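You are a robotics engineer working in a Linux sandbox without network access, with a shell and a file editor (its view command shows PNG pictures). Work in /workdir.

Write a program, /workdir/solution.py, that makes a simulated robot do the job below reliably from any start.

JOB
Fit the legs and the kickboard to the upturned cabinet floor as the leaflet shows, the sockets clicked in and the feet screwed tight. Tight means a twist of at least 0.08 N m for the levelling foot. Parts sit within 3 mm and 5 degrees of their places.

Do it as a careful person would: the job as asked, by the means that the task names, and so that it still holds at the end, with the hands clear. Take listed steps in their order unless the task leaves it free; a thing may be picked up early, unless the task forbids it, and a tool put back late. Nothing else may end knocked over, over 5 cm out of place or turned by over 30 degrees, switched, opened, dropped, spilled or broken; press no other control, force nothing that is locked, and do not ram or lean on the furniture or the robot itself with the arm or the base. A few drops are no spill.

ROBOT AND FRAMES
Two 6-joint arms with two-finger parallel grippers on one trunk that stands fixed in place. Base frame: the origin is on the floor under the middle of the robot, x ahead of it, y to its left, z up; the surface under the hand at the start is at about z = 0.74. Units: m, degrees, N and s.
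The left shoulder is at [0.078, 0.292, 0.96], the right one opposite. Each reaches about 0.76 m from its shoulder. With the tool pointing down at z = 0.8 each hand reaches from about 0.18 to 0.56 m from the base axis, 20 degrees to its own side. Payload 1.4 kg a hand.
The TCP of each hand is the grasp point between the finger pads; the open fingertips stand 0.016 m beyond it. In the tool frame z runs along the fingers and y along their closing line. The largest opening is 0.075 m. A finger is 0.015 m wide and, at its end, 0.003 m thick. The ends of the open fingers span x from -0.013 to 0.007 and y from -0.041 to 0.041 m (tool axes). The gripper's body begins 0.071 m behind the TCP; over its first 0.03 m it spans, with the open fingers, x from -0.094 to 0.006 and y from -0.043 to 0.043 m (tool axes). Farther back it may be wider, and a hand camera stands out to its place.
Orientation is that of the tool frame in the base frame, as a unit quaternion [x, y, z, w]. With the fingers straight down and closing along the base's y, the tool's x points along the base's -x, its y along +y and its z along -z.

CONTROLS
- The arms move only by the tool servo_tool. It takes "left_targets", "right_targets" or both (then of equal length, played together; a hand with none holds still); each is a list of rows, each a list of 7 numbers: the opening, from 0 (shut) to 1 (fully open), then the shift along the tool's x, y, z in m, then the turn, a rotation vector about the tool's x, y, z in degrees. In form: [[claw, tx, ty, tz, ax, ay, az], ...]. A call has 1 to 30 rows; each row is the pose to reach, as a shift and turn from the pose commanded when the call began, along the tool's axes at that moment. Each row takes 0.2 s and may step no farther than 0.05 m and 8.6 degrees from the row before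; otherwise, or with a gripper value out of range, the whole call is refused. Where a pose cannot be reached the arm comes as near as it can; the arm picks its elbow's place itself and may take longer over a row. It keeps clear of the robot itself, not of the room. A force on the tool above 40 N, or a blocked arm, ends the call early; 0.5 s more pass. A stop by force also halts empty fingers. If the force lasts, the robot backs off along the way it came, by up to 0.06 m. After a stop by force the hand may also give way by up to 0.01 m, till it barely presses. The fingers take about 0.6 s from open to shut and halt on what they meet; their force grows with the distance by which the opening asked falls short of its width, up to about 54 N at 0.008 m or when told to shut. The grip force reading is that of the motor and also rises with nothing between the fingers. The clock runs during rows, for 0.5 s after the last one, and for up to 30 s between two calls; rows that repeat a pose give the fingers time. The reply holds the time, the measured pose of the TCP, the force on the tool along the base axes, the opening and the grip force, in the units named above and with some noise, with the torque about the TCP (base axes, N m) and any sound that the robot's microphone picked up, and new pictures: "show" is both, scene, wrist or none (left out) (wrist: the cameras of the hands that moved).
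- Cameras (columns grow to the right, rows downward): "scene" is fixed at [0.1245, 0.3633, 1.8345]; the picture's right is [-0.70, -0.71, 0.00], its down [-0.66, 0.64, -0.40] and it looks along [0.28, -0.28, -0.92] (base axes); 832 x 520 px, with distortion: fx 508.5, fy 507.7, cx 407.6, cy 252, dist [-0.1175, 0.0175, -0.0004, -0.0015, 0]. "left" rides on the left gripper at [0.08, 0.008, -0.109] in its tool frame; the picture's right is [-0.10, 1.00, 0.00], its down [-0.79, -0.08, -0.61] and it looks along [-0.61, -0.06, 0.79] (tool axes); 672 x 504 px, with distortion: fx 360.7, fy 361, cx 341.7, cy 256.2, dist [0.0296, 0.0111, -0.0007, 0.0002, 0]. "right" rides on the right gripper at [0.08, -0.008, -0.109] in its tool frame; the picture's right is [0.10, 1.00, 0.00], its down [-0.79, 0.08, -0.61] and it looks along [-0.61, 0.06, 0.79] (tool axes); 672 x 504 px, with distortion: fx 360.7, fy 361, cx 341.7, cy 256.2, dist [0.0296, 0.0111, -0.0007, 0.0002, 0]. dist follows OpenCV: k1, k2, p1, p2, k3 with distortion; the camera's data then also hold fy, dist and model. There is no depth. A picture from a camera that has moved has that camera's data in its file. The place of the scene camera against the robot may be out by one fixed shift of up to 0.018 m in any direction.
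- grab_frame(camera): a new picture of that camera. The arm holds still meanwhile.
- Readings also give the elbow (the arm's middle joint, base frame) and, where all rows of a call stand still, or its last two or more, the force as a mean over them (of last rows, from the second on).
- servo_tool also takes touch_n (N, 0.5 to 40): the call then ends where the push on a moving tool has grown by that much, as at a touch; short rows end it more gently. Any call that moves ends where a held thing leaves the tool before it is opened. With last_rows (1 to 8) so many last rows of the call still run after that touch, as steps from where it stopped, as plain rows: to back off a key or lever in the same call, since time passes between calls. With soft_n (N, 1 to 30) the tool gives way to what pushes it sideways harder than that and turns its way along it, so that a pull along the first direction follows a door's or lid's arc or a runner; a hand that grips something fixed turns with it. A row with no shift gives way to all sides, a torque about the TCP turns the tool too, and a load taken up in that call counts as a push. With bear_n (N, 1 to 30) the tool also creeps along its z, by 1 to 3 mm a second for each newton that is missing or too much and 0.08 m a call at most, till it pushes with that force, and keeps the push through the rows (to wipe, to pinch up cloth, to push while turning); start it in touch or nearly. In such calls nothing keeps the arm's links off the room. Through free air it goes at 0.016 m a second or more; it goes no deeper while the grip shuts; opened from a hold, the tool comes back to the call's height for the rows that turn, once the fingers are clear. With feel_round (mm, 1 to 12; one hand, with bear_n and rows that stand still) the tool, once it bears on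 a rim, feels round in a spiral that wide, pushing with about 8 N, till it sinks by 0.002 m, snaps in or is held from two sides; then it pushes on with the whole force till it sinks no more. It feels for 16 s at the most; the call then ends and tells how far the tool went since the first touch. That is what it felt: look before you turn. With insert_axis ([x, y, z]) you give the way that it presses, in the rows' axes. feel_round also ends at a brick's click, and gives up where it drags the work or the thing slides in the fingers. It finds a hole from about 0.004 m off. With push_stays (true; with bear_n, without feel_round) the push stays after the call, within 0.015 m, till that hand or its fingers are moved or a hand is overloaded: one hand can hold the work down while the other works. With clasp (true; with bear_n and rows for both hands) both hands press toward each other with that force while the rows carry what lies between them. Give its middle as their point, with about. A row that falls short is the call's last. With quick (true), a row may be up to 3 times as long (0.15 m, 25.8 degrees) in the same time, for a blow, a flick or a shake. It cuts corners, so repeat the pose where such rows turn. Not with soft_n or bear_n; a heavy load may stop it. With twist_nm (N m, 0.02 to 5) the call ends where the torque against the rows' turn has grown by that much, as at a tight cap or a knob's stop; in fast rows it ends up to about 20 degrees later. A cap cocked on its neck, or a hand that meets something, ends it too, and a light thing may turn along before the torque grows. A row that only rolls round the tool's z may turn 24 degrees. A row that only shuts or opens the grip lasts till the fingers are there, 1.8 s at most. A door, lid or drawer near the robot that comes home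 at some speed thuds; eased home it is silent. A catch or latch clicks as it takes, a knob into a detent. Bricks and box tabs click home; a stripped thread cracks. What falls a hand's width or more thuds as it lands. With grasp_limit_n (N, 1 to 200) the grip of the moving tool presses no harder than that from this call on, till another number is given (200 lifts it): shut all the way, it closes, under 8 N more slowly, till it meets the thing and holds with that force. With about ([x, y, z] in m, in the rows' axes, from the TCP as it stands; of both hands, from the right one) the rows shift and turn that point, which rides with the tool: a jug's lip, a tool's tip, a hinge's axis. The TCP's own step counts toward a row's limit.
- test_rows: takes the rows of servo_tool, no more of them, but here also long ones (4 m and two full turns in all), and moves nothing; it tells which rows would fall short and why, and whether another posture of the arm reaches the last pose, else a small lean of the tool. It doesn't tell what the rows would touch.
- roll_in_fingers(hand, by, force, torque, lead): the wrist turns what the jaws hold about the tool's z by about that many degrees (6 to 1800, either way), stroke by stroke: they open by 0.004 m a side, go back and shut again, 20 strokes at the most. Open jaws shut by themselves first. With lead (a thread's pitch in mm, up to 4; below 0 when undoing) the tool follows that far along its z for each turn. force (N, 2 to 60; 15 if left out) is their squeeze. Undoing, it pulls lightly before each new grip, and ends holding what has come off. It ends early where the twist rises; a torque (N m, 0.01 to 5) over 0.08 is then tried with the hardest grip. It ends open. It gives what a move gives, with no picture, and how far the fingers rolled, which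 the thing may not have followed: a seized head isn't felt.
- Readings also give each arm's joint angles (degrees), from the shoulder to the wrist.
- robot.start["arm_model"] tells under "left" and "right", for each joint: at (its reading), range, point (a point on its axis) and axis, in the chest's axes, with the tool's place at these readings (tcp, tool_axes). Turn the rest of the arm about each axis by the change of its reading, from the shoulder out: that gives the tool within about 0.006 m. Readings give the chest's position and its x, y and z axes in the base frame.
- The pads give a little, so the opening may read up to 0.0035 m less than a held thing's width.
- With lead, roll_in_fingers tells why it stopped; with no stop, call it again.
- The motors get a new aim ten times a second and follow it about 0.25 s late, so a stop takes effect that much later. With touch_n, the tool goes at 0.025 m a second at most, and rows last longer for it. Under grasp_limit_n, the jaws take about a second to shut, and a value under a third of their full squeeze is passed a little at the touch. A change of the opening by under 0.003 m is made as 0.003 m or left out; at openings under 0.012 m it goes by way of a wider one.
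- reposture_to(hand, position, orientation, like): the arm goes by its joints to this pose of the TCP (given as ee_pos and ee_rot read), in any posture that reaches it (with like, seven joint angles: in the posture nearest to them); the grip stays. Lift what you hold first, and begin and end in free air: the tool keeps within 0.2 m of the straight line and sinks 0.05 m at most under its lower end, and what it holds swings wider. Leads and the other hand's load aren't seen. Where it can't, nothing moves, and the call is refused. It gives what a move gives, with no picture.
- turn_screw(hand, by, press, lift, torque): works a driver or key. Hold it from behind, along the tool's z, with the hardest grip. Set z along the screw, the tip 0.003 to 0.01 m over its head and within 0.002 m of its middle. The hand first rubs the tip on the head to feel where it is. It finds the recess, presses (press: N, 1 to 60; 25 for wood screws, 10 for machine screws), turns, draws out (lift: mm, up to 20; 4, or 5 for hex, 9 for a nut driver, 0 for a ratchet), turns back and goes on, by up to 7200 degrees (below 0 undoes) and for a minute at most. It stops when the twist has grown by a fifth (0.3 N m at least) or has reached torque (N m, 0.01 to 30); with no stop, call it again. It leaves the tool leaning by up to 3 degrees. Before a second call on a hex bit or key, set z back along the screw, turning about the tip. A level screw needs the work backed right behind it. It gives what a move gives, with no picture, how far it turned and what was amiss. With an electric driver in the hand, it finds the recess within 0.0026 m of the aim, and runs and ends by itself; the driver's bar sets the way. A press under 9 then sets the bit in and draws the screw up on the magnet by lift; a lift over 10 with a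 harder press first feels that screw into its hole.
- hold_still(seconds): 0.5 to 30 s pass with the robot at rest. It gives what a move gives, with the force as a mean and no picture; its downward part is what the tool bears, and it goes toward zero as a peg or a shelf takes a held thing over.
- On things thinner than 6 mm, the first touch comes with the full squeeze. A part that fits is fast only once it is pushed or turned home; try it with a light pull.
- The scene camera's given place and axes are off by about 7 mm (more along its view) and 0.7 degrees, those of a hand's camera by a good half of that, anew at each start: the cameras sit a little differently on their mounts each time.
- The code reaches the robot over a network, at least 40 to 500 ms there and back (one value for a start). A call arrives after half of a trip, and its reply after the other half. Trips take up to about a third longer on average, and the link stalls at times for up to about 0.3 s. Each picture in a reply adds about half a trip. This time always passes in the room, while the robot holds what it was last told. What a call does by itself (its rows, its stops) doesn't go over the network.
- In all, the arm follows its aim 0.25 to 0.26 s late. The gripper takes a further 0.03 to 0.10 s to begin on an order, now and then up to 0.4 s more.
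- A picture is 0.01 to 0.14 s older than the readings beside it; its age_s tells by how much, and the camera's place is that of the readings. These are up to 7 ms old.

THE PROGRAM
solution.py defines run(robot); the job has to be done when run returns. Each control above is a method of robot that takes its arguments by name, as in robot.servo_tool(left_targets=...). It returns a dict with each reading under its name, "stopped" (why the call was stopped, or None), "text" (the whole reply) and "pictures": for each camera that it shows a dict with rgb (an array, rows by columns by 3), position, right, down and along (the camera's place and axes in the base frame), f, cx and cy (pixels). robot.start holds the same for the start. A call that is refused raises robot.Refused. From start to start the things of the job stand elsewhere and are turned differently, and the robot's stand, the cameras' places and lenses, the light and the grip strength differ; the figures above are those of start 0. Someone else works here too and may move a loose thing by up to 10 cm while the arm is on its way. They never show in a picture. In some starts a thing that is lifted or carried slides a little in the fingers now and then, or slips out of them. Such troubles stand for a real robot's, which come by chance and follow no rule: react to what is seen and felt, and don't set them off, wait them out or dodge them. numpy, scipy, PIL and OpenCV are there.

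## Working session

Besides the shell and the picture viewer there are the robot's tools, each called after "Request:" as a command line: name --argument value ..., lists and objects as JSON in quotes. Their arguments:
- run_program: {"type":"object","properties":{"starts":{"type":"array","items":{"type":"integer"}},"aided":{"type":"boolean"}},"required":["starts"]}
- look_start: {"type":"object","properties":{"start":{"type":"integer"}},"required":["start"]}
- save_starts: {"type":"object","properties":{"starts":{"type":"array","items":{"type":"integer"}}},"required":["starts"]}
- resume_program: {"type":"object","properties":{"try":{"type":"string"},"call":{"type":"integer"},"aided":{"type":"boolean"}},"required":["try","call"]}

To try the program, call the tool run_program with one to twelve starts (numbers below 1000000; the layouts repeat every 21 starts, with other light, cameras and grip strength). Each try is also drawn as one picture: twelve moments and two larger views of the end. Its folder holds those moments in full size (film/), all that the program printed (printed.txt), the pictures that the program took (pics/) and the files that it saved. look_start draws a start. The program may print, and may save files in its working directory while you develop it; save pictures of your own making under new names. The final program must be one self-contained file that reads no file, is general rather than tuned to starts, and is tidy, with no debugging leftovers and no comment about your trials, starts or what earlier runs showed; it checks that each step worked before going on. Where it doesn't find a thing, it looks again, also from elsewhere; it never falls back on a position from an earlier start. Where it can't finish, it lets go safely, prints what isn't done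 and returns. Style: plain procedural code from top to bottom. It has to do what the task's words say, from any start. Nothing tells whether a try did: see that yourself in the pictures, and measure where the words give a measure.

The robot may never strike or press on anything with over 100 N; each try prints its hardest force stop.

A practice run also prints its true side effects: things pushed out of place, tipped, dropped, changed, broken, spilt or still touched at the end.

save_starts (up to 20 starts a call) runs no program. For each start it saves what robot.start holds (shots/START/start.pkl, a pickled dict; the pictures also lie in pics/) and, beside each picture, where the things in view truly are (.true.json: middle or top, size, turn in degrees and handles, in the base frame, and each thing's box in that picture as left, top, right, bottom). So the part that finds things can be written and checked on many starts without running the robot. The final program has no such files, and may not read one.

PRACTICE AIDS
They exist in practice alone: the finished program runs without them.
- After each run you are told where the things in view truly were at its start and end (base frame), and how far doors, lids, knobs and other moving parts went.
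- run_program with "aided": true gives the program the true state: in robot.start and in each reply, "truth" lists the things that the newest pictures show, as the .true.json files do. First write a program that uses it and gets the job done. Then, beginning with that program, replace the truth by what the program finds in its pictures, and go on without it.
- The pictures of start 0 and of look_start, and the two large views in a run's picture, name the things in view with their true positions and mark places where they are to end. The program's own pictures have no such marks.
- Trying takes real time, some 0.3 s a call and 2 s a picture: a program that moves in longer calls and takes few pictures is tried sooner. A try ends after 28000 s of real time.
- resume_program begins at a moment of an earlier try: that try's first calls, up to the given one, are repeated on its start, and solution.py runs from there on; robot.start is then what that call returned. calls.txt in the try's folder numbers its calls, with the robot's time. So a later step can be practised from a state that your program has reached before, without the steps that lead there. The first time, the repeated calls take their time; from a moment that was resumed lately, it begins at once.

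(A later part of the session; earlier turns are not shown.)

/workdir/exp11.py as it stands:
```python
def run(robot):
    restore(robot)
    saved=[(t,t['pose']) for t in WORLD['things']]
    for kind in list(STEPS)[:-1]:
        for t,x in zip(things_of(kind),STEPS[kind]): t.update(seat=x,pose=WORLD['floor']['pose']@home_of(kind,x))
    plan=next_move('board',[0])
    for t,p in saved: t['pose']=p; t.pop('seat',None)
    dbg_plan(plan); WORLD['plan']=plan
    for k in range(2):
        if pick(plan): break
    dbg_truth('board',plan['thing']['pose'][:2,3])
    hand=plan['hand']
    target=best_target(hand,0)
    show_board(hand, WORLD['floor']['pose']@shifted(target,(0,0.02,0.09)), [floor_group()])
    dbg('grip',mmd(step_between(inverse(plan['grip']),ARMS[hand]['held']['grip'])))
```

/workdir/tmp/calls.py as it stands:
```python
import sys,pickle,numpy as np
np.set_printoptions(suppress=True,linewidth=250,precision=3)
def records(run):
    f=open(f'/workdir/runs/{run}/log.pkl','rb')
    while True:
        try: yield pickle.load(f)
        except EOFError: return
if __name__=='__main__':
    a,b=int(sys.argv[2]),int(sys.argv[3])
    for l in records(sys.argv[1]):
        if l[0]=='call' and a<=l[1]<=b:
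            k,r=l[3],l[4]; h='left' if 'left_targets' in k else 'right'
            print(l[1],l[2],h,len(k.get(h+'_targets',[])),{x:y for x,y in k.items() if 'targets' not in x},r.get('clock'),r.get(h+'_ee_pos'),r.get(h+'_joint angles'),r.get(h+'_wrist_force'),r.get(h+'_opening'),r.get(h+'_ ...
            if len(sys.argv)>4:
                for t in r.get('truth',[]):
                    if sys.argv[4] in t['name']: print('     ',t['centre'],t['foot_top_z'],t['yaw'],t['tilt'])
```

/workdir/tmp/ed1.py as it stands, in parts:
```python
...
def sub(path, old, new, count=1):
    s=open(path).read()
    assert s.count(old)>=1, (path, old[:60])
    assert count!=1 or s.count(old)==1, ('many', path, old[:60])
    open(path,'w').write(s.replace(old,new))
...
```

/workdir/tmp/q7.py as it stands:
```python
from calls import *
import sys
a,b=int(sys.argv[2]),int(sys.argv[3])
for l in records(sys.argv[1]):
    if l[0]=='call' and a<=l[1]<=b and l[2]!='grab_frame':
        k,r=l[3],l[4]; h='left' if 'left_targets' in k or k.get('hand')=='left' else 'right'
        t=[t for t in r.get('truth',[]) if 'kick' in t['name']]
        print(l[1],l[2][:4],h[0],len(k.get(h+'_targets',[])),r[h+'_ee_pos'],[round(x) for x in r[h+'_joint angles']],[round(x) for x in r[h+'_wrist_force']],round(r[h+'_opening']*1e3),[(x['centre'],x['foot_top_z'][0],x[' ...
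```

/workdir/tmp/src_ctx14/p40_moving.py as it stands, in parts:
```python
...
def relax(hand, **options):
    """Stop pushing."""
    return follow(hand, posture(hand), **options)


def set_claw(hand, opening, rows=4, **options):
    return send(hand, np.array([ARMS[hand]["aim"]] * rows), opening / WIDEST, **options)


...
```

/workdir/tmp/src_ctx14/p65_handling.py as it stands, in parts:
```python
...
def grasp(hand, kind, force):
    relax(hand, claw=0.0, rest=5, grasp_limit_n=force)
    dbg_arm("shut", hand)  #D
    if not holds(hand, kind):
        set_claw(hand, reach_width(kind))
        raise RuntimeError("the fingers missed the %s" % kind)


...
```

```bash
cd /workdir/tmp; export OMP_NUM_THREADS=1 OPENBLAS_NUM_THREADS=1
cat > e.py <<'E'
from ed1 import *
sub('../src/p65_handling.py','''    relax(hand, claw=0.0, rest=5, grasp_limit_n=force)
''','''    reply = relax(hand, claw=0.0, rest=5, grasp_limit_n=force)
    for _ in range(3):
        if reply[hand + "_grasp_force"] < min(force / 2, 20):
            reply = set_claw(hand, 0.0, 3)
''')
E
python3 e.py; cd ..; python3 build.py dev exp11.py 045_start76:160
```

```text
2959 lines
```

Request:
resume_program --try "045_start76" --call 160 --aided true

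```text
start 76: the program ran to its end; ended at 459 s after 29 calls; force stops 0; side effects: lg kick is still touched; picture: runs/047_start76/film.png
truly, at the start (base frame, m): cabinet floor middle [0.431, 0.104, 0.748], turned -88.0 degrees; cabinet leg middle [0.666, 0.1, 0.787], turned -125.0 degrees; cabinet leg middle [0.74, 0.328, 0.787], turned -61.0 degrees; cabinet leg middle [0.467, 0.335, 0.787], turned 159.0 degrees; cabinet leg middle [0.617, 0.509, 0.787], turned -12.0 degrees; plinth clip middle [0.461, -0.373, 0.748], turned 170.0 degrees; plinth clip middle [0.556, -0.34, 0.748], turned 120.0 degrees; green kickboard middle [0.609, 0.08, 0.803], turned -90.0 degrees; leg socket middle [0.386, 0.558, 0.759], turned -145.0 degrees; levelling foot middle [0.64, -0.338, 0.772], turned -71.0 degrees; leg socket middle [0.336, 0.421, 0.759], turned -71.0 degrees; levelling foot middle [0.664, -0.207, 0.772], turned 153.0 degrees; leg socket middle [0.588, 0.368, 0.759], turned -126.0 degrees; levelling foot middle [0.316, -0.336, 0.772], turned -9.0 degrees; leg socket middle [0.497, 0.505, 0.759], turned 98.0 degrees; levelling foot middle [0.371, -0.162, 0.772], turned 115.0 degrees
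truly, at the end (base frame, m): cabinet floor middle [0.431, 0.104, 0.748], turned -88.0 degrees; cabinet leg middle [0.666, 0.1, 0.787], turned -125.0 degrees; cabinet leg middle [0.74, 0.328, 0.787], turned -61.0 degrees; cabinet leg middle [0.467, 0.335, 0.787], turned 159.0 degrees; cabinet leg middle [0.617, 0.509, 0.787], turned -12.0 degrees; plinth clip middle [0.461, -0.373, 0.748], turned 170.0 degrees; plinth clip middle [0.556, -0.34, 0.748], turned 120.0 degrees; green kickboard middle [0.537, 0.108, 0.88], turned -86.0 degrees; leg socket middle [0.386, 0.558, 0.759], turned -145.0 degrees; levelling foot middle [0.64, -0.338, 0.772], turned -71.0 degrees; leg socket middle [0.336, 0.421, 0.759], turned -71.0 degrees; levelling foot middle [0.664, -0.207, 0.772], turned 153.0 degrees; leg socket middle [0.588, 0.368, 0.759], turned -126.0 degrees; levelling foot middle [0.316, -0.336, 0.772], turned -9.0 degrees; leg socket middle [0.497, 0.505, 0.759], turned 98.0 degrees; levelling foot middle [0.371, -0.162, 0.772], turned 115.0 degrees
```

```bash
cd /workdir; cut -c1-260 runs/047_start76/out.txt | head -40; cd tmp; python3 q7.py 047_start76 172 200
```

```text
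160 404s RESUMED
160 404s PLAN board [622.  80. 803.] tilt 0 left seat 0 slant 33 pad [-10.   0. 105.] [ 15.  77.  14.  80.  58. -73.]
160 404s lookout 140 [0.88 0.93 0.93] [-241.26  -19.8   148.81]
161 404s resync l [-0.4 -1.6  0.5  1.3  1.   0.8] [ 0.   0.1 -0.1 -0.   0.  -0. ]
163 411s fit m board 0.98 279 d [ 0.4  0.3 -0.   0.2 -0.2  0. ] sd [0.2 0.1 0.2 0.1 0.2 0.1] at [622.5  80.1 745.2] -90.3 0.4
164 411s resync l [ 0.1  1.7 -1.7 -0.9 -0.8 -0.8] [-0.1 -0.2  0.2 -0.1  0.1 -0. ]
167 418s resync l [-0.3  1.8 -0.1 -0.6 -0.8 -0.9] [ 0.  -0.   0.  -0.2 -0.   0. ]
169 422s poised 28 l tcp [603.2 104.9 874.6] err [-3.1  0.6 -6.4  0.1  0.7 -0.1] lag [ 0.4  1.8 -0.1 -0.6  1.1  0.7] F [-1.3  1.3  1.9] T [-0.02, 0.04, -0.07] o 65.9 0
171 426s poised 28 l tcp [607.5 102.8 885.5] err [ 1.1 -1.5  4.6  0.1 -0.2  0.1] lag [ 0.3  1.6  1.4 -1.6  0.8  0.6] F [0.7 0.6 2.4] T [-0.01, 0.09, -0.05] o 65.9 0.1
172 428s at grasp l tcp [610.4  95.2 856.4] err [ 0.3 -1.1  1.9 -0.2 -0.2  0. ] lag [ 0.3  1.9  0.8 -1.1  0.5  0.5] F [1.4 0.6 2.8] T [-0.03, 0.07, -0.07] o 65.9 0.1
173 432s shut l tcp [612.   94.7 856.9] lag [ 0.1  0.8  0.3 -0.2  0.4 -0.1] F [1.4 0.1 2.2] T [0.11, 0.08, -0.09] o 20.7 21.2
173 432s ease l tcp [612.   94.7 856.9] err [0. 0. 0. 0. 0. 0.] lag [ 0.1  0.8  0.3 -0.2  0.4 -0.1] F [1.4 0.1 2.2] T [0.11, 0.08, -0.09] o 20.7 21.2
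174 433s ease l tcp [604.3  94.2 857.8] err [-4.7 -0.5  0.9 -0.5  1.3  0.2] lag [ 0.1 -3.  -0.1 -4.1  0.3 -1.1] F [13.5 -3.1 -1.3] T [0.14, 0.7, -0.04] o 18.1 22.8
175 434s ease l tcp [604.3  94.5 858.1] err [-2.7 -0.2 -4.8 -0.5  1.   0.2] lag [ 0.2 -3.4 -0.5 -2.9  0.8 -1.6] F [15.5 -3.2 -2.9] T [0.02, 0.73, 0.0] o 18.1 22.6
176 435s ease l tcp [605.2  94.1 858.8] err [  0.2  -0.6 -10.   -0.4   0.8   0.2] lag [ 0.4 -4.4 -2.1 -0.2  0.7 -1.5] F [ 1.4 -0.9 -8.7] T [-0.25, 0.4, 0.08] o 18.1 22.8
177 436s ease l tcp [605.5  94.3 859.1] err [ -1.5  -0.4 -15.8   0.    0.8   0.4] lag [ 0.1 -4.1 -3.8  1.1  0.2 -1.6] F [ -5.6   0.3 -14.2] T [-0.22, 0.51, 0.11] o 18.1 23
178 438s ease l tcp [603.9 101.  864.9] err [ -5.1   6.3 -16.    1.2   2.2   1.1] lag [-0.3 -4.1 -3.2 -1.1 -0.9 -1.7] F [ -0.9  -0.4 -11.9] T [-0.15, 0.44, 0.12] o 17 26.3
179 439s ease l tcp [597.6 100.7 876.7] err [-13.4   6.  -10.2   1.3   4.    0.7] lag [ 0.4 -3.7 -2.1 -4.3 -2.  -1.6] F [-2.2  1.6 -7.5] T [0.15, 0.12, 0.1] o 15.9 27
180 440s ease l tcp [598.4 100.4 877.2] err [-14.6   5.7 -15.7   1.3   4.    0.6] lag [ 0.2  0.3 -4.  -5.1 -2.  -1.5] F [-17.2   4.   -6.2] T [0.14, 0.15, 0.12] o 15.9 26.7
181 441s ease l tcp [598.9  99.3 880.9] err [-16.    4.6 -18.    1.1   4.4   0.6] lag [ 0.1  0.3 -4.6 -2.5 -1.8 -1.7] F [-12.7   3.2  -6.3] T [0.13, 0.11, 0.11] o 15.9 26.6
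182 443s ease l tcp [607.7 101.3 895.5] err [-9.2  6.6 -9.4  1.   2.5  0.1] lag [-0.2  0.7 -3.8 -2.2 -1.8 -0.8] F [-13.9   2.8  -6.2] T [0.09, 0.1, 0.06] o 15.9 27
184 447s lifted l tcp [602.9 102.6 915.2] err [ -5.1   1.3 -15.4   0.7   2.5  -0.1] lag [-0.2 -4.9 -1.5 -2.3 -1.2 -0.6] F [-0.2 -0.1 -8.4] T [0.03, 0.02, 0.01] o 15.9 54.6
184 447s    truth board [0.603, 0.083, 0.858] [0.784, 0.931] yaw -91 tilt 16
185 447s resync l [-0.1 -3.5 -0.5 -0.6 -0.3 -0.3] [ 0.1 -0.2  0.5 -0.2  0.1  0. ]
186 451s lookout 140 [1.35 1.42 1.51] [-324.73 -178.92   38.56]
187 451s resync r [ 0.1 -0.2 -0.2 -1.  -0.1 -0.4] [-0.   0.  -0.   0.1  0.   0.1]
189 459s ! grab_frame {'taken': ''}
189 459s fit m board 0.89 220 d [  0.1 -11.7  -3.3  -6.2  -0.5   0.7] sd [0.4 0.1 0.1 0.1 0.5 0.1] at [552.1 103.8 821.6] -86.7 5.9
189 459s fit floor holes 1.00 229 d [-0.5  1.  -0.6 -0.1  0.   0. ] sd [0.2 0.3 0.2 0.1 0.1 0.1] at [486.7 222.3 755.4] -87.8 0.1
189 459s grip [-5.5 -1.4  9.3  0.  -5.8 -0.2]
189 459s STATE 
cpu 3 s
172 serv l 9 [0.6019, 0.0966, 0.8527] [17, 56, 0, 55, 44, 62, -71] [0, 0, 3] 66 [([0.609, 0.08, 0.803], 0.746, -90.0, 0)]  []
173 serv l 6 [0.6032, 0.0963, 0.8531] [17, 56, 0, 55, 44, 62, -71] [-1, 1, 5] 21 [([0.605, 0.08, 0.804], 0.745, -90.0, 4)]  []
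174 serv l 3 [0.5958, 0.0958, 0.8547] [17, 54, 0, 57, 44, 62, -70] [14, -3, -1] 18 [([0.601, 0.079, 0.803], 0.745, -90.0, 10)]  []
175 serv l 2 [0.5958, 0.096, 0.8549] [17, 54, 0, 58, 43, 62, -70] [16, -3, -3] 18 [([0.601, 0.079, 0.803], 0.745, -90.0, 10)]  []
176 serv l 2 [0.5961, 0.0957, 0.8553] [17, 54, 0, 58, 43, 62, -70] [1, -1, -9] 18 [([0.601, 0.079, 0.803], 0.745, -90.0, 10)]  []
177 serv l 2 [0.5965, 0.0962, 0.8556] [17, 54, 0, 57, 44, 62, -70] [-6, 0, -14] 18 [([0.601, 0.079, 0.803], 0.745, -90.0, 10)]  []
178 serv l 2 [0.5955, 0.1048, 0.8618] [16, 55, 0, 54, 48, 63, -70] [-1, 0, -12] 17 [([0.6, 0.083, 0.809], 0.74, -91.0, 11)]  []
179 serv l 2 [0.5887, 0.1015, 0.8742] [16, 55, 0, 50, 53, 62, -70] [-2, 2, -8] 16 [([0.597, 0.081, 0.82], 0.746, -90.0, 15)]  []
180 serv l 2 [0.5896, 0.1013, 0.8743] [16, 56, 0, 50, 53, 62, -70] [-17, 4, -6] 16 [([0.597, 0.08, 0.821], 0.747, -90.0, 15)]  []
181 serv l 2 [0.5902, 0.1004, 0.8781] [16, 56, 0, 47, 55, 62, -70] [-13, 3, -6] 16 [([0.598, 0.079, 0.825], 0.75, -90.0, 14)]  []
182 serv l 5 [0.6, 0.1046, 0.8925] [16, 57, 0, 43, 57, 62, -71] [-13, 3, -6] 16 [([0.608, 0.081, 0.84], 0.765, -91.0, 16)]  []
183 serv l 6 [0.6002, 0.1046, 0.8926] [16, 57, 0, 43, 57, 62, -71] [-12, 3, -6] 16 [([0.608, 0.081, 0.84], 0.766, -91.0, 16)]  []
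184 serv l 9 [0.5953, 0.1061, 0.9126] [16, 57, 0, 39, 62, 62, -71] [0, 0, -8] 16 [([0.603, 0.083, 0.858], 0.784, -91.0, 16)]  []
185 repo l 0 [0.5944, 0.1061, 0.9116] [16, 57, 0, 39, 62, 62, -71] [3, -1, -3] 16 [([0.603, 0.083, 0.858], 0.785, -91.0, 16)]  []
186 serv l 10 [0.5424, 0.1316, 0.9361] [13, 59, 0, 26, 85, 58, -69] [10, -3, -3] 16 [([0.538, 0.107, 0.879], 0.805, -87.0, 6)]  []
187 repo r 0 [0.2724, -0.4525, 1.2831] [-35, -26, 0, 75, 61, 91, -1] [0, -1, 1] 75 [([0.538, 0.107, 0.879], 0.805, -87.0, 6)]  []
188 serv r 25 [0.3251, 0.0233, 0.9293] [61, 4, 0, 130, -8, 116, 2] [2, -1, 3] 75 [([0.537, 0.108, 0.88], 0.805, -86.0, 6)]  []
```

```bash
cd /workdir; cp -r src tmp/src_ctx16; grep -n '.\{101,\}' src/*.py | grep -v '#D$'; cat src/p10_shapes.py src/p20_vision.py
```

```text
src/p10_shapes.py:1:# ---------------------------------------------------------------- shapes (in mm, z up from the base)
src/p10_shapes.py:67:    return [solid(layers((circle(7, 24), 0), (circle(10.5, 24), 3.5), (circle(10.5, 24), 31)), BLACK),
src/p10_shapes.py:69:            solid(layers((circle(26.1, 12), 48.3), (knob, 49.3), (knob, 62), (circle(25.1, 12), 64)),
src/p10_shapes.py:94:    pieces, lip = [solid(box((-170, 170), (-8.1, 8.1), (0, 115)), GREEN, sparse=2.0)], (-16.6, -13.7)
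src/p40_moving.py:132:        extra = {key: value for key, value in options.items() if key != "show" or count == len(aims)}
src/p40_moving.py:245:                                   orientation=Rotation.from_matrix(tool[:3, :3]).as_quat().tolist(),
src/p45_clearance.py:77:    middles = [places[..., j, :] * (1 - part) + places[..., j + 1, :] * part for j, part, _ in spots]
src/p45_clearance.py:180:    for tip, back in sorted(product(range(0, 50, 4), range(0, 30, 2)), key=lambda c: c[0] + 3 * c[1]):
src/p50_calibration.py:10:    return stance_of(hand, errors) @ tool @ frame(turn_of(errors[9:12]), errors[6:9]) @ ARMS[hand]["seat"]
src/p50_calibration.py:93:            rows = np.vstack([edge_rows(view, points, np.tile(normal, (len(points), 1)), pose[:3, 3])
src/p50_calibration.py:106:        fit = fit_edges([view], floor_things(WORLD["floor"]["pose"]), others, spread(15, 2), (8, 4, 2, 2))
src/p50_calibration.py:158:                miss = (seen["weight"] @ step_between(cameras, floor_of(x) @ seen["camera"])[..., None])
src/p55_survey.py:60:    material, depth, _ = (a.reshape(red.shape) for a in cast(view, things + view["own"], rays[:, :2]))
src/p55_survey.py:152:    """The things that show round a thing; one of its kind in about its place is the thing itself."""
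src/p55_survey.py:179:    """Fit a thing in the views that show it best, and tell the share and count of agreeing edges."""
src/p55_survey.py:286:                 for height in np.arange(0, FITS[kind][1] + 0.005, 0.009)), key=lambda t: t["share"])
src/p60_planning.py:39:    for shift, cost, least in ((0, 0.06, 0), (8, 0.09, 0), (15, 0.14, 0), (-6, 0.2, 50), (-10, 0.3, 55)):
src/p60_planning.py:154:    return np.maximum(np.arccos(np.minimum(poses[..., :3, 2] @ thing["pose"][:3, 2], 1)) - 10 * DEG, 0)
src/p60_planning.py:158:    """Per way of taking a part and grip, the cost; fingers that are askew have to take its middle."""
src/p60_planning.py:188:    poses = frame(rot_z(np.arange(0, 360, 15) * DEG)[:, None], level_grid(*AREA, 0.04).reshape(-1, 3))
src/p60_planning.py:250:    direct = np.array([[[pick[hand] + fit[hand] for hand in HANDS] for fit in fits] for pick in picks])
src/p60_planning.py:255:        plan = staged_plan(things[i], picks[i], fits[j]) if staged[i, 0] <= table[i, j] < 5 else None
src/p65_handling.py:1:# ---------------------------------------------------------------- taking parts up and putting them down
src/p65_handling.py:177:    spare = np.min([distance_to(t, skin + rises[:, None, None] * UP).min(1) for t in obstacles()], 0)
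src/p70_fitting.py:71:    reply = run_in(hand, joints_for(hand, tool_for(hand, shifted(rim, -0.005 * drop))), show="wrist")
src/p70_fitting.py:288:    _, hand, turns = max((widest_stroke(hand, knob_of(foot) - THREAD * UP, things) for hand in HANDS),
src/p90_run.py:79:    missing = ["%d x %s not fitted" % (len(free_seats(kind)), kind) for kind in STEPS if free_seats(kind)]
# ---------------------------------------------------------------- shapes (in mm, z up from the base)

TOP, BLACK, GREY, WHITE, GREEN, WOOD, VOID, HOLE, HAND, RIM = range(10)


def solid(points, material, traced=True, sparse=1.0):
    """A convex piece with its faces and edges."""
    points = np.asarray(points, float) * MM
    hull = ConvexHull(points)
    edges, between = [], []
    for face, (corners, neighbours) in enumerate(zip(hull.simplices, hull.neighbors)):
        for k, other in enumerate(neighbours):
            if face < other and hull.equations[face, :3] @ hull.equations[other, :3] < 1 - 1e-9:
                edges.append(points[np.delete(corners, k)])
                between.append((face, other))
    middle = points.mean(0)
    return {"points": points[hull.vertices], "faces": hull.equations, "edges": np.array(edges),
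            "between": np.array(between), "planes": np.unique(hull.equations.round(8), axis=0),
            "middle": middle, "radius": np.linalg.norm(points - middle, axis=1).max(),
            "material": material, "traced": traced, "sparse": sparse}


def circle(radius, sides=32, x=0.0, y=0.0):
    angles = np.arange(sides) * 2 * np.pi / sides
    return np.c_[x + radius * np.cos(angles), y + radius * np.sin(angles)]


def rounded(half, radius, steps):
    """A square with rounded corners; with two steps they are cut off."""
    angles = np.linspace(0, np.pi / 2, steps)
    corner = half - radius + radius * np.c_[np.cos(angles), np.sin(angles)]
    return np.vstack([corner * (sx, sy) for sx in (-1, 1) for sy in (-1, 1)])


def layers(*pairs):
    return np.vstack([np.c_[shape, np.full(len(shape), z)] for shape, z in pairs])


def prism(shape, low, high):
    return layers((shape, low), (shape, high))


def box(xs, ys, zs):
    return [(x, y, z) for x in xs for y in ys for z in zs]


def socket_shape():
    """A plate with a round boss, on four pegs."""
    edge, side = rounded(28, 6, 5), rounded(29, 7, 5)
    pegs = [solid(layers((circle(3.7, 12, x, y), 0), (circle(4.7, 12, x, y), 1.5),
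                         (circle(4.7, 12, x, y), 11)), BLACK) for x, y in PEGS]
    return [solid(layers((edge, 10), (side, 11), (side, 14.7), (edge, 15.7)), BLACK),
            solid(layers((circle(23), 14.7), (circle(23), 37), (circle(22), 38)), BLACK)] + pegs


def leg_shape():
    """A square spigot, a tube, and the mouth of its bore."""
    spigot = rounded(13, 4, 2)
    return [solid(layers((rounded(12.5, 4, 2), 0), (spigot, 0.5), (spigot, 23)), BLACK),
            solid(layers((circle(16), 22), (circle(16), 94.6), (circle(15.6), 95)), BLACK),
            solid(prism(circle(11.3), 93.65, 93.7), VOID)]


def foot_shape():
    """A threaded stem, a collar, and a knob with twelve flats."""
    knob = circle(27.1, 12)
    return [solid(layers((circle(7, 24), 0), (circle(10.5, 24), 3.5), (circle(10.5, 24), 31)), BLACK),
            solid(prism(circle(16.8), 30, 49.3), BLACK),
            solid(layers((circle(26.1, 12), 48.3), (knob, 49.3), (knob, 62), (circle(25.1, 12), 64)),
                  BLACK)]


def clip_shape():
    """An open ring with a neck and a T-shaped head along y."""
    angles = (np.linspace(34.7, 325.3, 19) - 90) * DEG
    ways = np.c_[np.cos(angles), np.sin(angles)]
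    ring = [solid(prism(np.vstack([ways[i:i + 2] * 16.7, ways[i:i + 2] * 21]), 0, 15.3), GREY)
            for i in range(18)]
    head = (35.1, 38.1)
    return ring + [solid(box((-3.8, 3.8), (17.7, 36.1), (0, 15.3)), GREY),
                   solid(box((-8.3, 8.3), head, [0]) + box((-10.7, 10.7), head, (2.4, 12.7))
                         + box((-8.5, 8.5), head, [15.3]), GREY)]


def floor_shape():
    """The top face, the rim, and the printed arrow that points to the front."""
    return [solid(box((-170, 170), (-120, 120), (-0.05, 0)), WHITE, sparse=2.0),
            solid(box((-169.9, 169.9), (-119.9, 119.9), (-16, -0.05)), RIM, traced=False),
            solid(prism(np.array([(-11.5, 72), (11.5, 72), (0, 89.5)]), 0, 0.05), HOLE)]


def board_shape():
    """The board, with a pair of lipped rails for each clip."""
    pieces, lip = [solid(box((-170, 170), (-8.1, 8.1), (0, 115)), GREEN, sparse=2.0)], (-16.6, -13.7)
    for x, side in product((-115, 115), (-1, 1)):
        far = x + side * 15.45
        pieces += [solid(box((far - side * 3.6, far), (-13.7, -8.1), (22, 53.9)), BLACK),
                   solid(box((x + side * 5.3, far), lip, (26, 53.9))
                         + box((x + side * 7.7, far), lip, [22]), BLACK)]
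    return pieces


def stand_shape():
    return [solid(box((-68, 68), (-29, 29), (0, 6)), WOOD)] + [
        solid(box((a * 45, a * 68), (b * 10, b * 29), (6, 30)), WOOD)
        for a, b in product((-1, 1), (-1, 1))]


def finger_shape(side):
    sections = [[(x, side * y, z) for x in (6.5, far) for y in (0, thick)]
                for z, far, thick in ((16, -4, 2), (0, -18, 5), (-28, -42, 15), (-44, -56, 20),
                                      (-58, -70, 23), (-72, -94, 23))]
    return [solid(a + b, HAND, traced=False) for a, b in zip(sections, sections[1:])]


PEGS = [(x, y) for x in (-20, 20) for y in (-20, 20)]
SHAPES = {
    "socket": socket_shape(), "leg": leg_shape(), "foot": foot_shape(), "clip": clip_shape(),
    "floor": floor_shape(), "board": board_shape(), "stand": stand_shape(),
    "block": [solid(box((-78, 78), (-78, 78), (0, 41)), WOOD)] + [
        solid(prism(circle(11.5, 16, 2 * x, 2 * y), 41, 41.05), HOLE) for x, y in PEGS],
    "leaflet": [solid(box((-210, 210), (-97, 97), [0]) + box((-210, 210), [0], [265]), WHITE)],
    "trunk": [solid(box((-100, 172), (-440, 440), (745, 843)), HAND, traced=False)],
    "holes": [solid(prism(circle(4.7, 16, x, y), 0, 0.05), HOLE, sparse=0.7) for x, y in PEGS],
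    "finger+": finger_shape(1), "finger-": finger_shape(-1),
    "palm": [solid(box((-94, 7), (-60, 60), (-100, -62)), HAND, traced=False)],
    "link": [solid(layers((circle(30, 6), -42), (circle(54, 8), 0), (circle(30, 6), 42)), HAND,
                   traced=False)],
}


def hand_things(tool, opening):
    return [{"kind": "finger+", "pose": tool @ frame(place=(0, opening / 2, 0))},
            {"kind": "finger-", "pose": tool @ frame(place=(0, -opening / 2, 0))},
            {"kind": "palm", "pose": tool}]


# ---------------------------------------------------------------- edge fitting

# Nominal colours, as parts of the floor's white; a pair of them gives the channel of an edge.
COLOURS = np.array([[0.78, 0.67, 0.48], [0.18, 0.18, 0.19], [0.5, 0.52, 0.55], [1.0, 1.0, 1.0],
                    [0.52, 0.64, 0.54], [0.85, 0.62, 0.42], [0.03, 0.03, 0.03], [0.3, 0.26, 0.2],
                    [0.2, 0.2, 0.2], [0.6, 0.5, 0.35]])


def edge_channels():
    """Per pair (inside, outside) the mix of colours that rises outward, or zeros."""
    table = np.zeros((len(COLOURS), len(COLOURS), 3))
    for a, b in ((BLACK, TOP), (BLACK, WHITE), (BLACK, GREEN), (BLACK, WOOD), (BLACK, GREY),
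                 (BLACK, RIM), (VOID, BLACK), (HOLE, WHITE), (HOLE, WOOD),
                 (TOP, WHITE), (RIM, WHITE), (WOOD, WHITE), (HAND, WHITE), (HAND, TOP),
                 (HAND, GREEN), (HAND, WOOD), (HAND, RIM)):
        table[a, b] = unit(COLOURS[b] - COLOURS[a])
    for a in (GREY, GREEN):
        for b in (TOP, WOOD, RIM):
            table[a, b] = (1.6, 0.0, -1.5) if a == GREY else (2.0, -1.7, 0.0)
    table[GREY, GREEN] = (-1.0, 2.0, -1.0)
    table[GREY, WHITE] = (2.5, 0.3, -2.3)
    table[GREEN, WHITE] = (1.6, -2.6, 1.0)
    return table - table.transpose(1, 0, 2)


CHANNELS = edge_channels()


def make_view(picture, pose, white):
    return {"rgb": picture["rgb"], "white": np.float32(white), "pose": pose,
            "f": np.array([picture["f"], picture.get("fy", picture["f"])]),
            "centre": np.array([picture["cx"], picture["cy"]]),
            "dist": np.array(picture.get("dist", np.zeros(5)), float), "own": []}


def colours_of(view):
    """The view's picture, as parts of the floor's white."""
    return cv2.transform(view["rgb"].astype(np.float32), np.diag(1 / view["white"]))


def to_pixels(view, xy):
    k1, k2, p1, p2, k3 = view["dist"]
    x, y = xy[..., 0], xy[..., 1]
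    r = np.minimum(x * x + y * y, 2.0)
    gain = 1 + r * (k1 + r * (k2 + r * k3))
    bent = np.stack([x * gain + 2 * p1 * x * y + p2 * (r + 2 * x * x),
                     y * gain + 2 * p2 * x * y + p1 * (r + 2 * y * y)], -1)
    return bent * view["f"] + view["centre"]


def project(view, points):
    local = apply(inverse(view["pose"]), points)
    return to_pixels(view, local[..., :2] / np.maximum(local[..., 2:], 1e-3))


def to_rays(view, pixels):
    lens = np.array([[view["f"][0], 0, view["centre"][0]], [0, view["f"][1], view["centre"][1]],
                     [0, 0, 1]])
    xy = cv2.undistortPoints(np.array(pixels, float).reshape(-1, 1, 2), lens, view["dist"])[:, 0]
    return np.c_[xy, np.ones(len(xy))] @ view["pose"][:3, :3].T


def on_level(view, pixels, height):
    rays = to_rays(view, pixels)
    eye = view["pose"][:3, 3]
    return eye + rays * (height - eye[2]) / np.minimum(rays[:, 2:], -1e-3)


def inside_picture(view, pixels, margin):
    rows, columns = view["rgb"].shape[:2]
    return ((pixels > margin) & (pixels < np.array([columns, rows]) - 1 - margin)).all(-1)


def cast(view, things, xy):
    """Material, depth and index of the thing that each ray meets first."""
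    rays = np.c_[xy, np.ones(len(xy))]
    depth = np.full(len(rays), np.inf)
    material = np.full(len(rays), TOP)
    owner = np.full(len(rays), -1)
    ways = unit(rays)
    for index, thing in enumerate(things):
        pose = inverse(view["pose"]) @ thing["pose"]
        for piece in SHAPES[thing["kind"]]:
            middle = apply(pose, piece["middle"])
            along = ways @ middle
            near = np.nonzero((middle @ middle - along ** 2 < piece["radius"] ** 2)
                              & (along > -piece["radius"]))[0]
            if not len(near):
                continue
            normals = piece["planes"][:, :3] @ pose[:3, :3].T
            slope = rays[near] @ normals.T
            slope[np.abs(slope) < 1e-12] = 1e-12
            reach = (normals @ pose[:3, 3] - piece["planes"][:, 3]) / slope
            enter = np.where(slope < 0, reach, -np.inf).max(1)
            leave = np.where(slope > 0, reach, np.inf).min(1)
            enter -= 0.004 * (piece["material"] == VOID) * (enter < leave)
            hit = (enter < leave) & (enter > 0) & (enter < depth[near])
            depth[near[hit]], material[near[hit]] = enter[hit], piece["material"]
            owner[near[hit]] = index
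    return material, depth, owner


def outline(view, things, spacing):
    """Points on the outlines of the things' pieces (camera frame), and outward normals."""
    points, normals = [np.zeros((0, 3))], [np.zeros((0, 2))]
    for thing in things:
        pose = inverse(view["pose"]) @ thing["pose"]
        eye = inverse(pose)[:3, 3]
        for piece in SHAPES[thing["kind"]]:
            if not piece["traced"]:
                continue
            facing = piece["faces"][:, :3] @ eye + piece["faces"][:, 3] > 0
            rim = facing[piece["between"][:, 0]] != facing[piece["between"][:, 1]]
            ends = apply(pose, piece["edges"][rim])
            ends = ends[ends[:, :, 2].max(1) > 0.03]
            if not len(ends):
                continue
            length = np.linalg.norm(ends[:, 1] - ends[:, 0], axis=1)
            total = np.r_[0, np.cumsum(length)]
            middle = apply(pose, piece["middle"])
            gap = spacing * np.linalg.norm(middle) / view["f"][0] * piece["sparse"]
            marks = np.arange(gap / 2, total[-1], gap)
            which = np.searchsorted(total, marks) - 1
            way = ends[which, 1] - ends[which, 0]
            spot = ends[which, 0] + way * ((marks - total[which]) / length[which])[:, None]
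            plane = np.cross(spot, way)
            plane *= -np.sign(plane @ middle)[:, None]
            ahead = spot[:, 2] > 0.03
            points.append(spot[ahead])
            normals.append(unit(plane[ahead, :2]))
    return np.vstack(points), np.vstack(normals)


def over_table(view, points):
    """Whether the table lies behind each point (camera frame)."""
    eye, rays = view["pose"][:3, 3], unit(points) @ view["pose"][:3, :3].T
    spots = eye[:2] + rays[:, :2] * (TABLE - eye[2]) / np.minimum(rays[:, 2:], -1e-3)
    return ((spots > AREA[0]) & (spots < AREA[1])).all(1)


def visible_edges(view, things, others, reach, spacing=3.0):
    """Outline points that show a colour step: base frame place, normal and channel of each."""
    points, normals = outline(view, things, spacing)
    xy = points[:, :2] / points[:, 2:]
    keep = (np.abs(xy) < 1.3).all(1) & inside_picture(view, to_pixels(view, xy), reach + 3)
    points, normals, xy = points[keep], normals[keep], xy[keep]
    scene = things + others + view["own"]
    offsets = np.array([-1.0, 1.5, 3.0, -3.0 - reach, 3.0 + reach]) / view["f"][0]
    probes = (xy[None] + offsets[:, None, None] * normals[None]).reshape(-1, 2)
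    material, depth, owner = (a.reshape(5, -1) for a in cast(view, scene, probes))
    channel = CHANNELS[material[0], material[1]]
    keep = (owner[0] >= 0) & (owner[0] < len(things)) & channel.any(1)
    keep &= (material[1] == material[2]) & (depth[0] > points[:, 2] - 0.02)
    keep &= (depth[1] > points[:, 2] - 0.004) | (owner[1] == owner[0])
    keep &= ~((material == HAND) & (material[0] != HAND)).any(0)
    keep &= (material[0] != GREEN) | (owner[1] >= 0) | over_table(view, points)
    return apply(view["pose"], points[keep]), normals[keep], channel[keep]


def find_steps(view, points, normals, channel, reach):
    """How far along its normal each edge lies in the picture (pixels), and its strength."""
    ticks = np.arange(-reach - 3, reach + 3.01, 0.5)
    across = normals[:, ::-1] * (1, -1)
    line = project(view, points)[:, None] + ticks[None, :, None] * normals[:, None]
    picture, profile = colours_of(view), 0
    for side in (-1.0, 0.0, 1.0):
        spots = (line + side * across[:, None]).astype(np.float32)
        profile = profile + cv2.remap(picture, spots[..., 0], spots[..., 1], cv2.INTER_LINEAR,
                                      borderMode=cv2.BORDER_REPLICATE) / 3
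    slope = ndimage.gaussian_filter1d((profile * channel[:, None]).sum(2), 1.6, order=1) * 2
    peak = (slope[:, 6:-6] >= slope[:, 5:-7]) & (slope[:, 6:-6] > slope[:, 7:-5])
    score = slope[:, 6:-6] * peak * np.exp(-0.5 * (ticks[6:-6] / reach) ** 2)
    best = score.argmax(1) + 6
    rows = np.arange(len(best))
    before, at, after = slope[rows, best - 1], slope[rows, best], slope[rows, best + 1]
    fine = np.clip((after - before) / np.maximum(2 * (2 * at - before - after), 1e-9), -1, 1)
    return ticks[best] + 0.5 * fine, np.where(score.max(1) > 0, at, 0.0)


def edge_rows(view, points, normals, origin):
    """Pixels along each normal per shift and turn of the points about the origin."""
    local = apply(inverse(view["pose"]), points)
    xy = local[:, :2] / local[:, 2:]
    pull = np.c_[normals, -(normals * xy).sum(1)] * view["f"][0] / local[:, 2:]
    pull = pull @ view["pose"][:3, :3].T
    return np.c_[pull, np.cross(points - origin, pull)]


def fit_edges(views, things, others, slack, reaches=(10, 5, 3, 2), centre=None, spacing=3.0):
    """Move the things as one until their outlines lie on the pictures' edges.

    slack gives the deviations allowed from centre (left out: the first thing's pose). The result
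    holds the first thing's pose, the information on it, the number of edges that should show, and
    the share and count of them that agree.
    """
    pose = things[0]["pose"]
    centre = pose if centre is None else centre
    prior = np.diag(1 / np.asarray(slack) ** 2)
    result = {"pose": pose, "info": np.zeros((6, 6)), "share": 0.0, "count": 0, "edges": 0}
    for reach in reaches:
        change = pose @ inverse(things[0]["pose"])
        placed = [{"kind": t["kind"], "pose": change @ t["pose"]} for t in things]
        terms = []
        for view in views:
            points, normals, channel = visible_edges(view, placed, others, reach, spacing)
            if len(points):
                miss, strength = find_steps(view, points, normals, channel, reach)
                terms.append(np.c_[edge_rows(view, points, normals, pose[:3, 3]), miss,
                                   np.clip(strength / 0.012 - 0.3, 0, 1)])
        if sum(map(len, terms)) < 8:
            continue
        terms = np.vstack(terms)
        rows, miss, clear = terms[:, :6], terms[:, 6], terms[:, 7]
        back, step = step_between(pose, centre), np.zeros(6)
        for width in np.geomspace(reach, max(0.12 * reach, 0.35), 6):
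            weight = clear / (1 + ((miss - rows @ step) / width) ** 2) ** 2
            info = (rows.T * weight) @ rows / max(0.7, 0.15 * reach) ** 2
            pull = rows.T @ (weight * miss) / max(0.7, 0.15 * reach) ** 2
            step = np.linalg.solve(info + prior, pull + prior @ back)
        pose = moved(pose, step)
        agree = (np.abs(miss - rows @ step) < 0.9) & (clear > 0.3)
        result = {"pose": pose, "info": info, "share": agree.mean(), "count": int(agree.sum()),
                  "edges": len(agree)}
    return result
```

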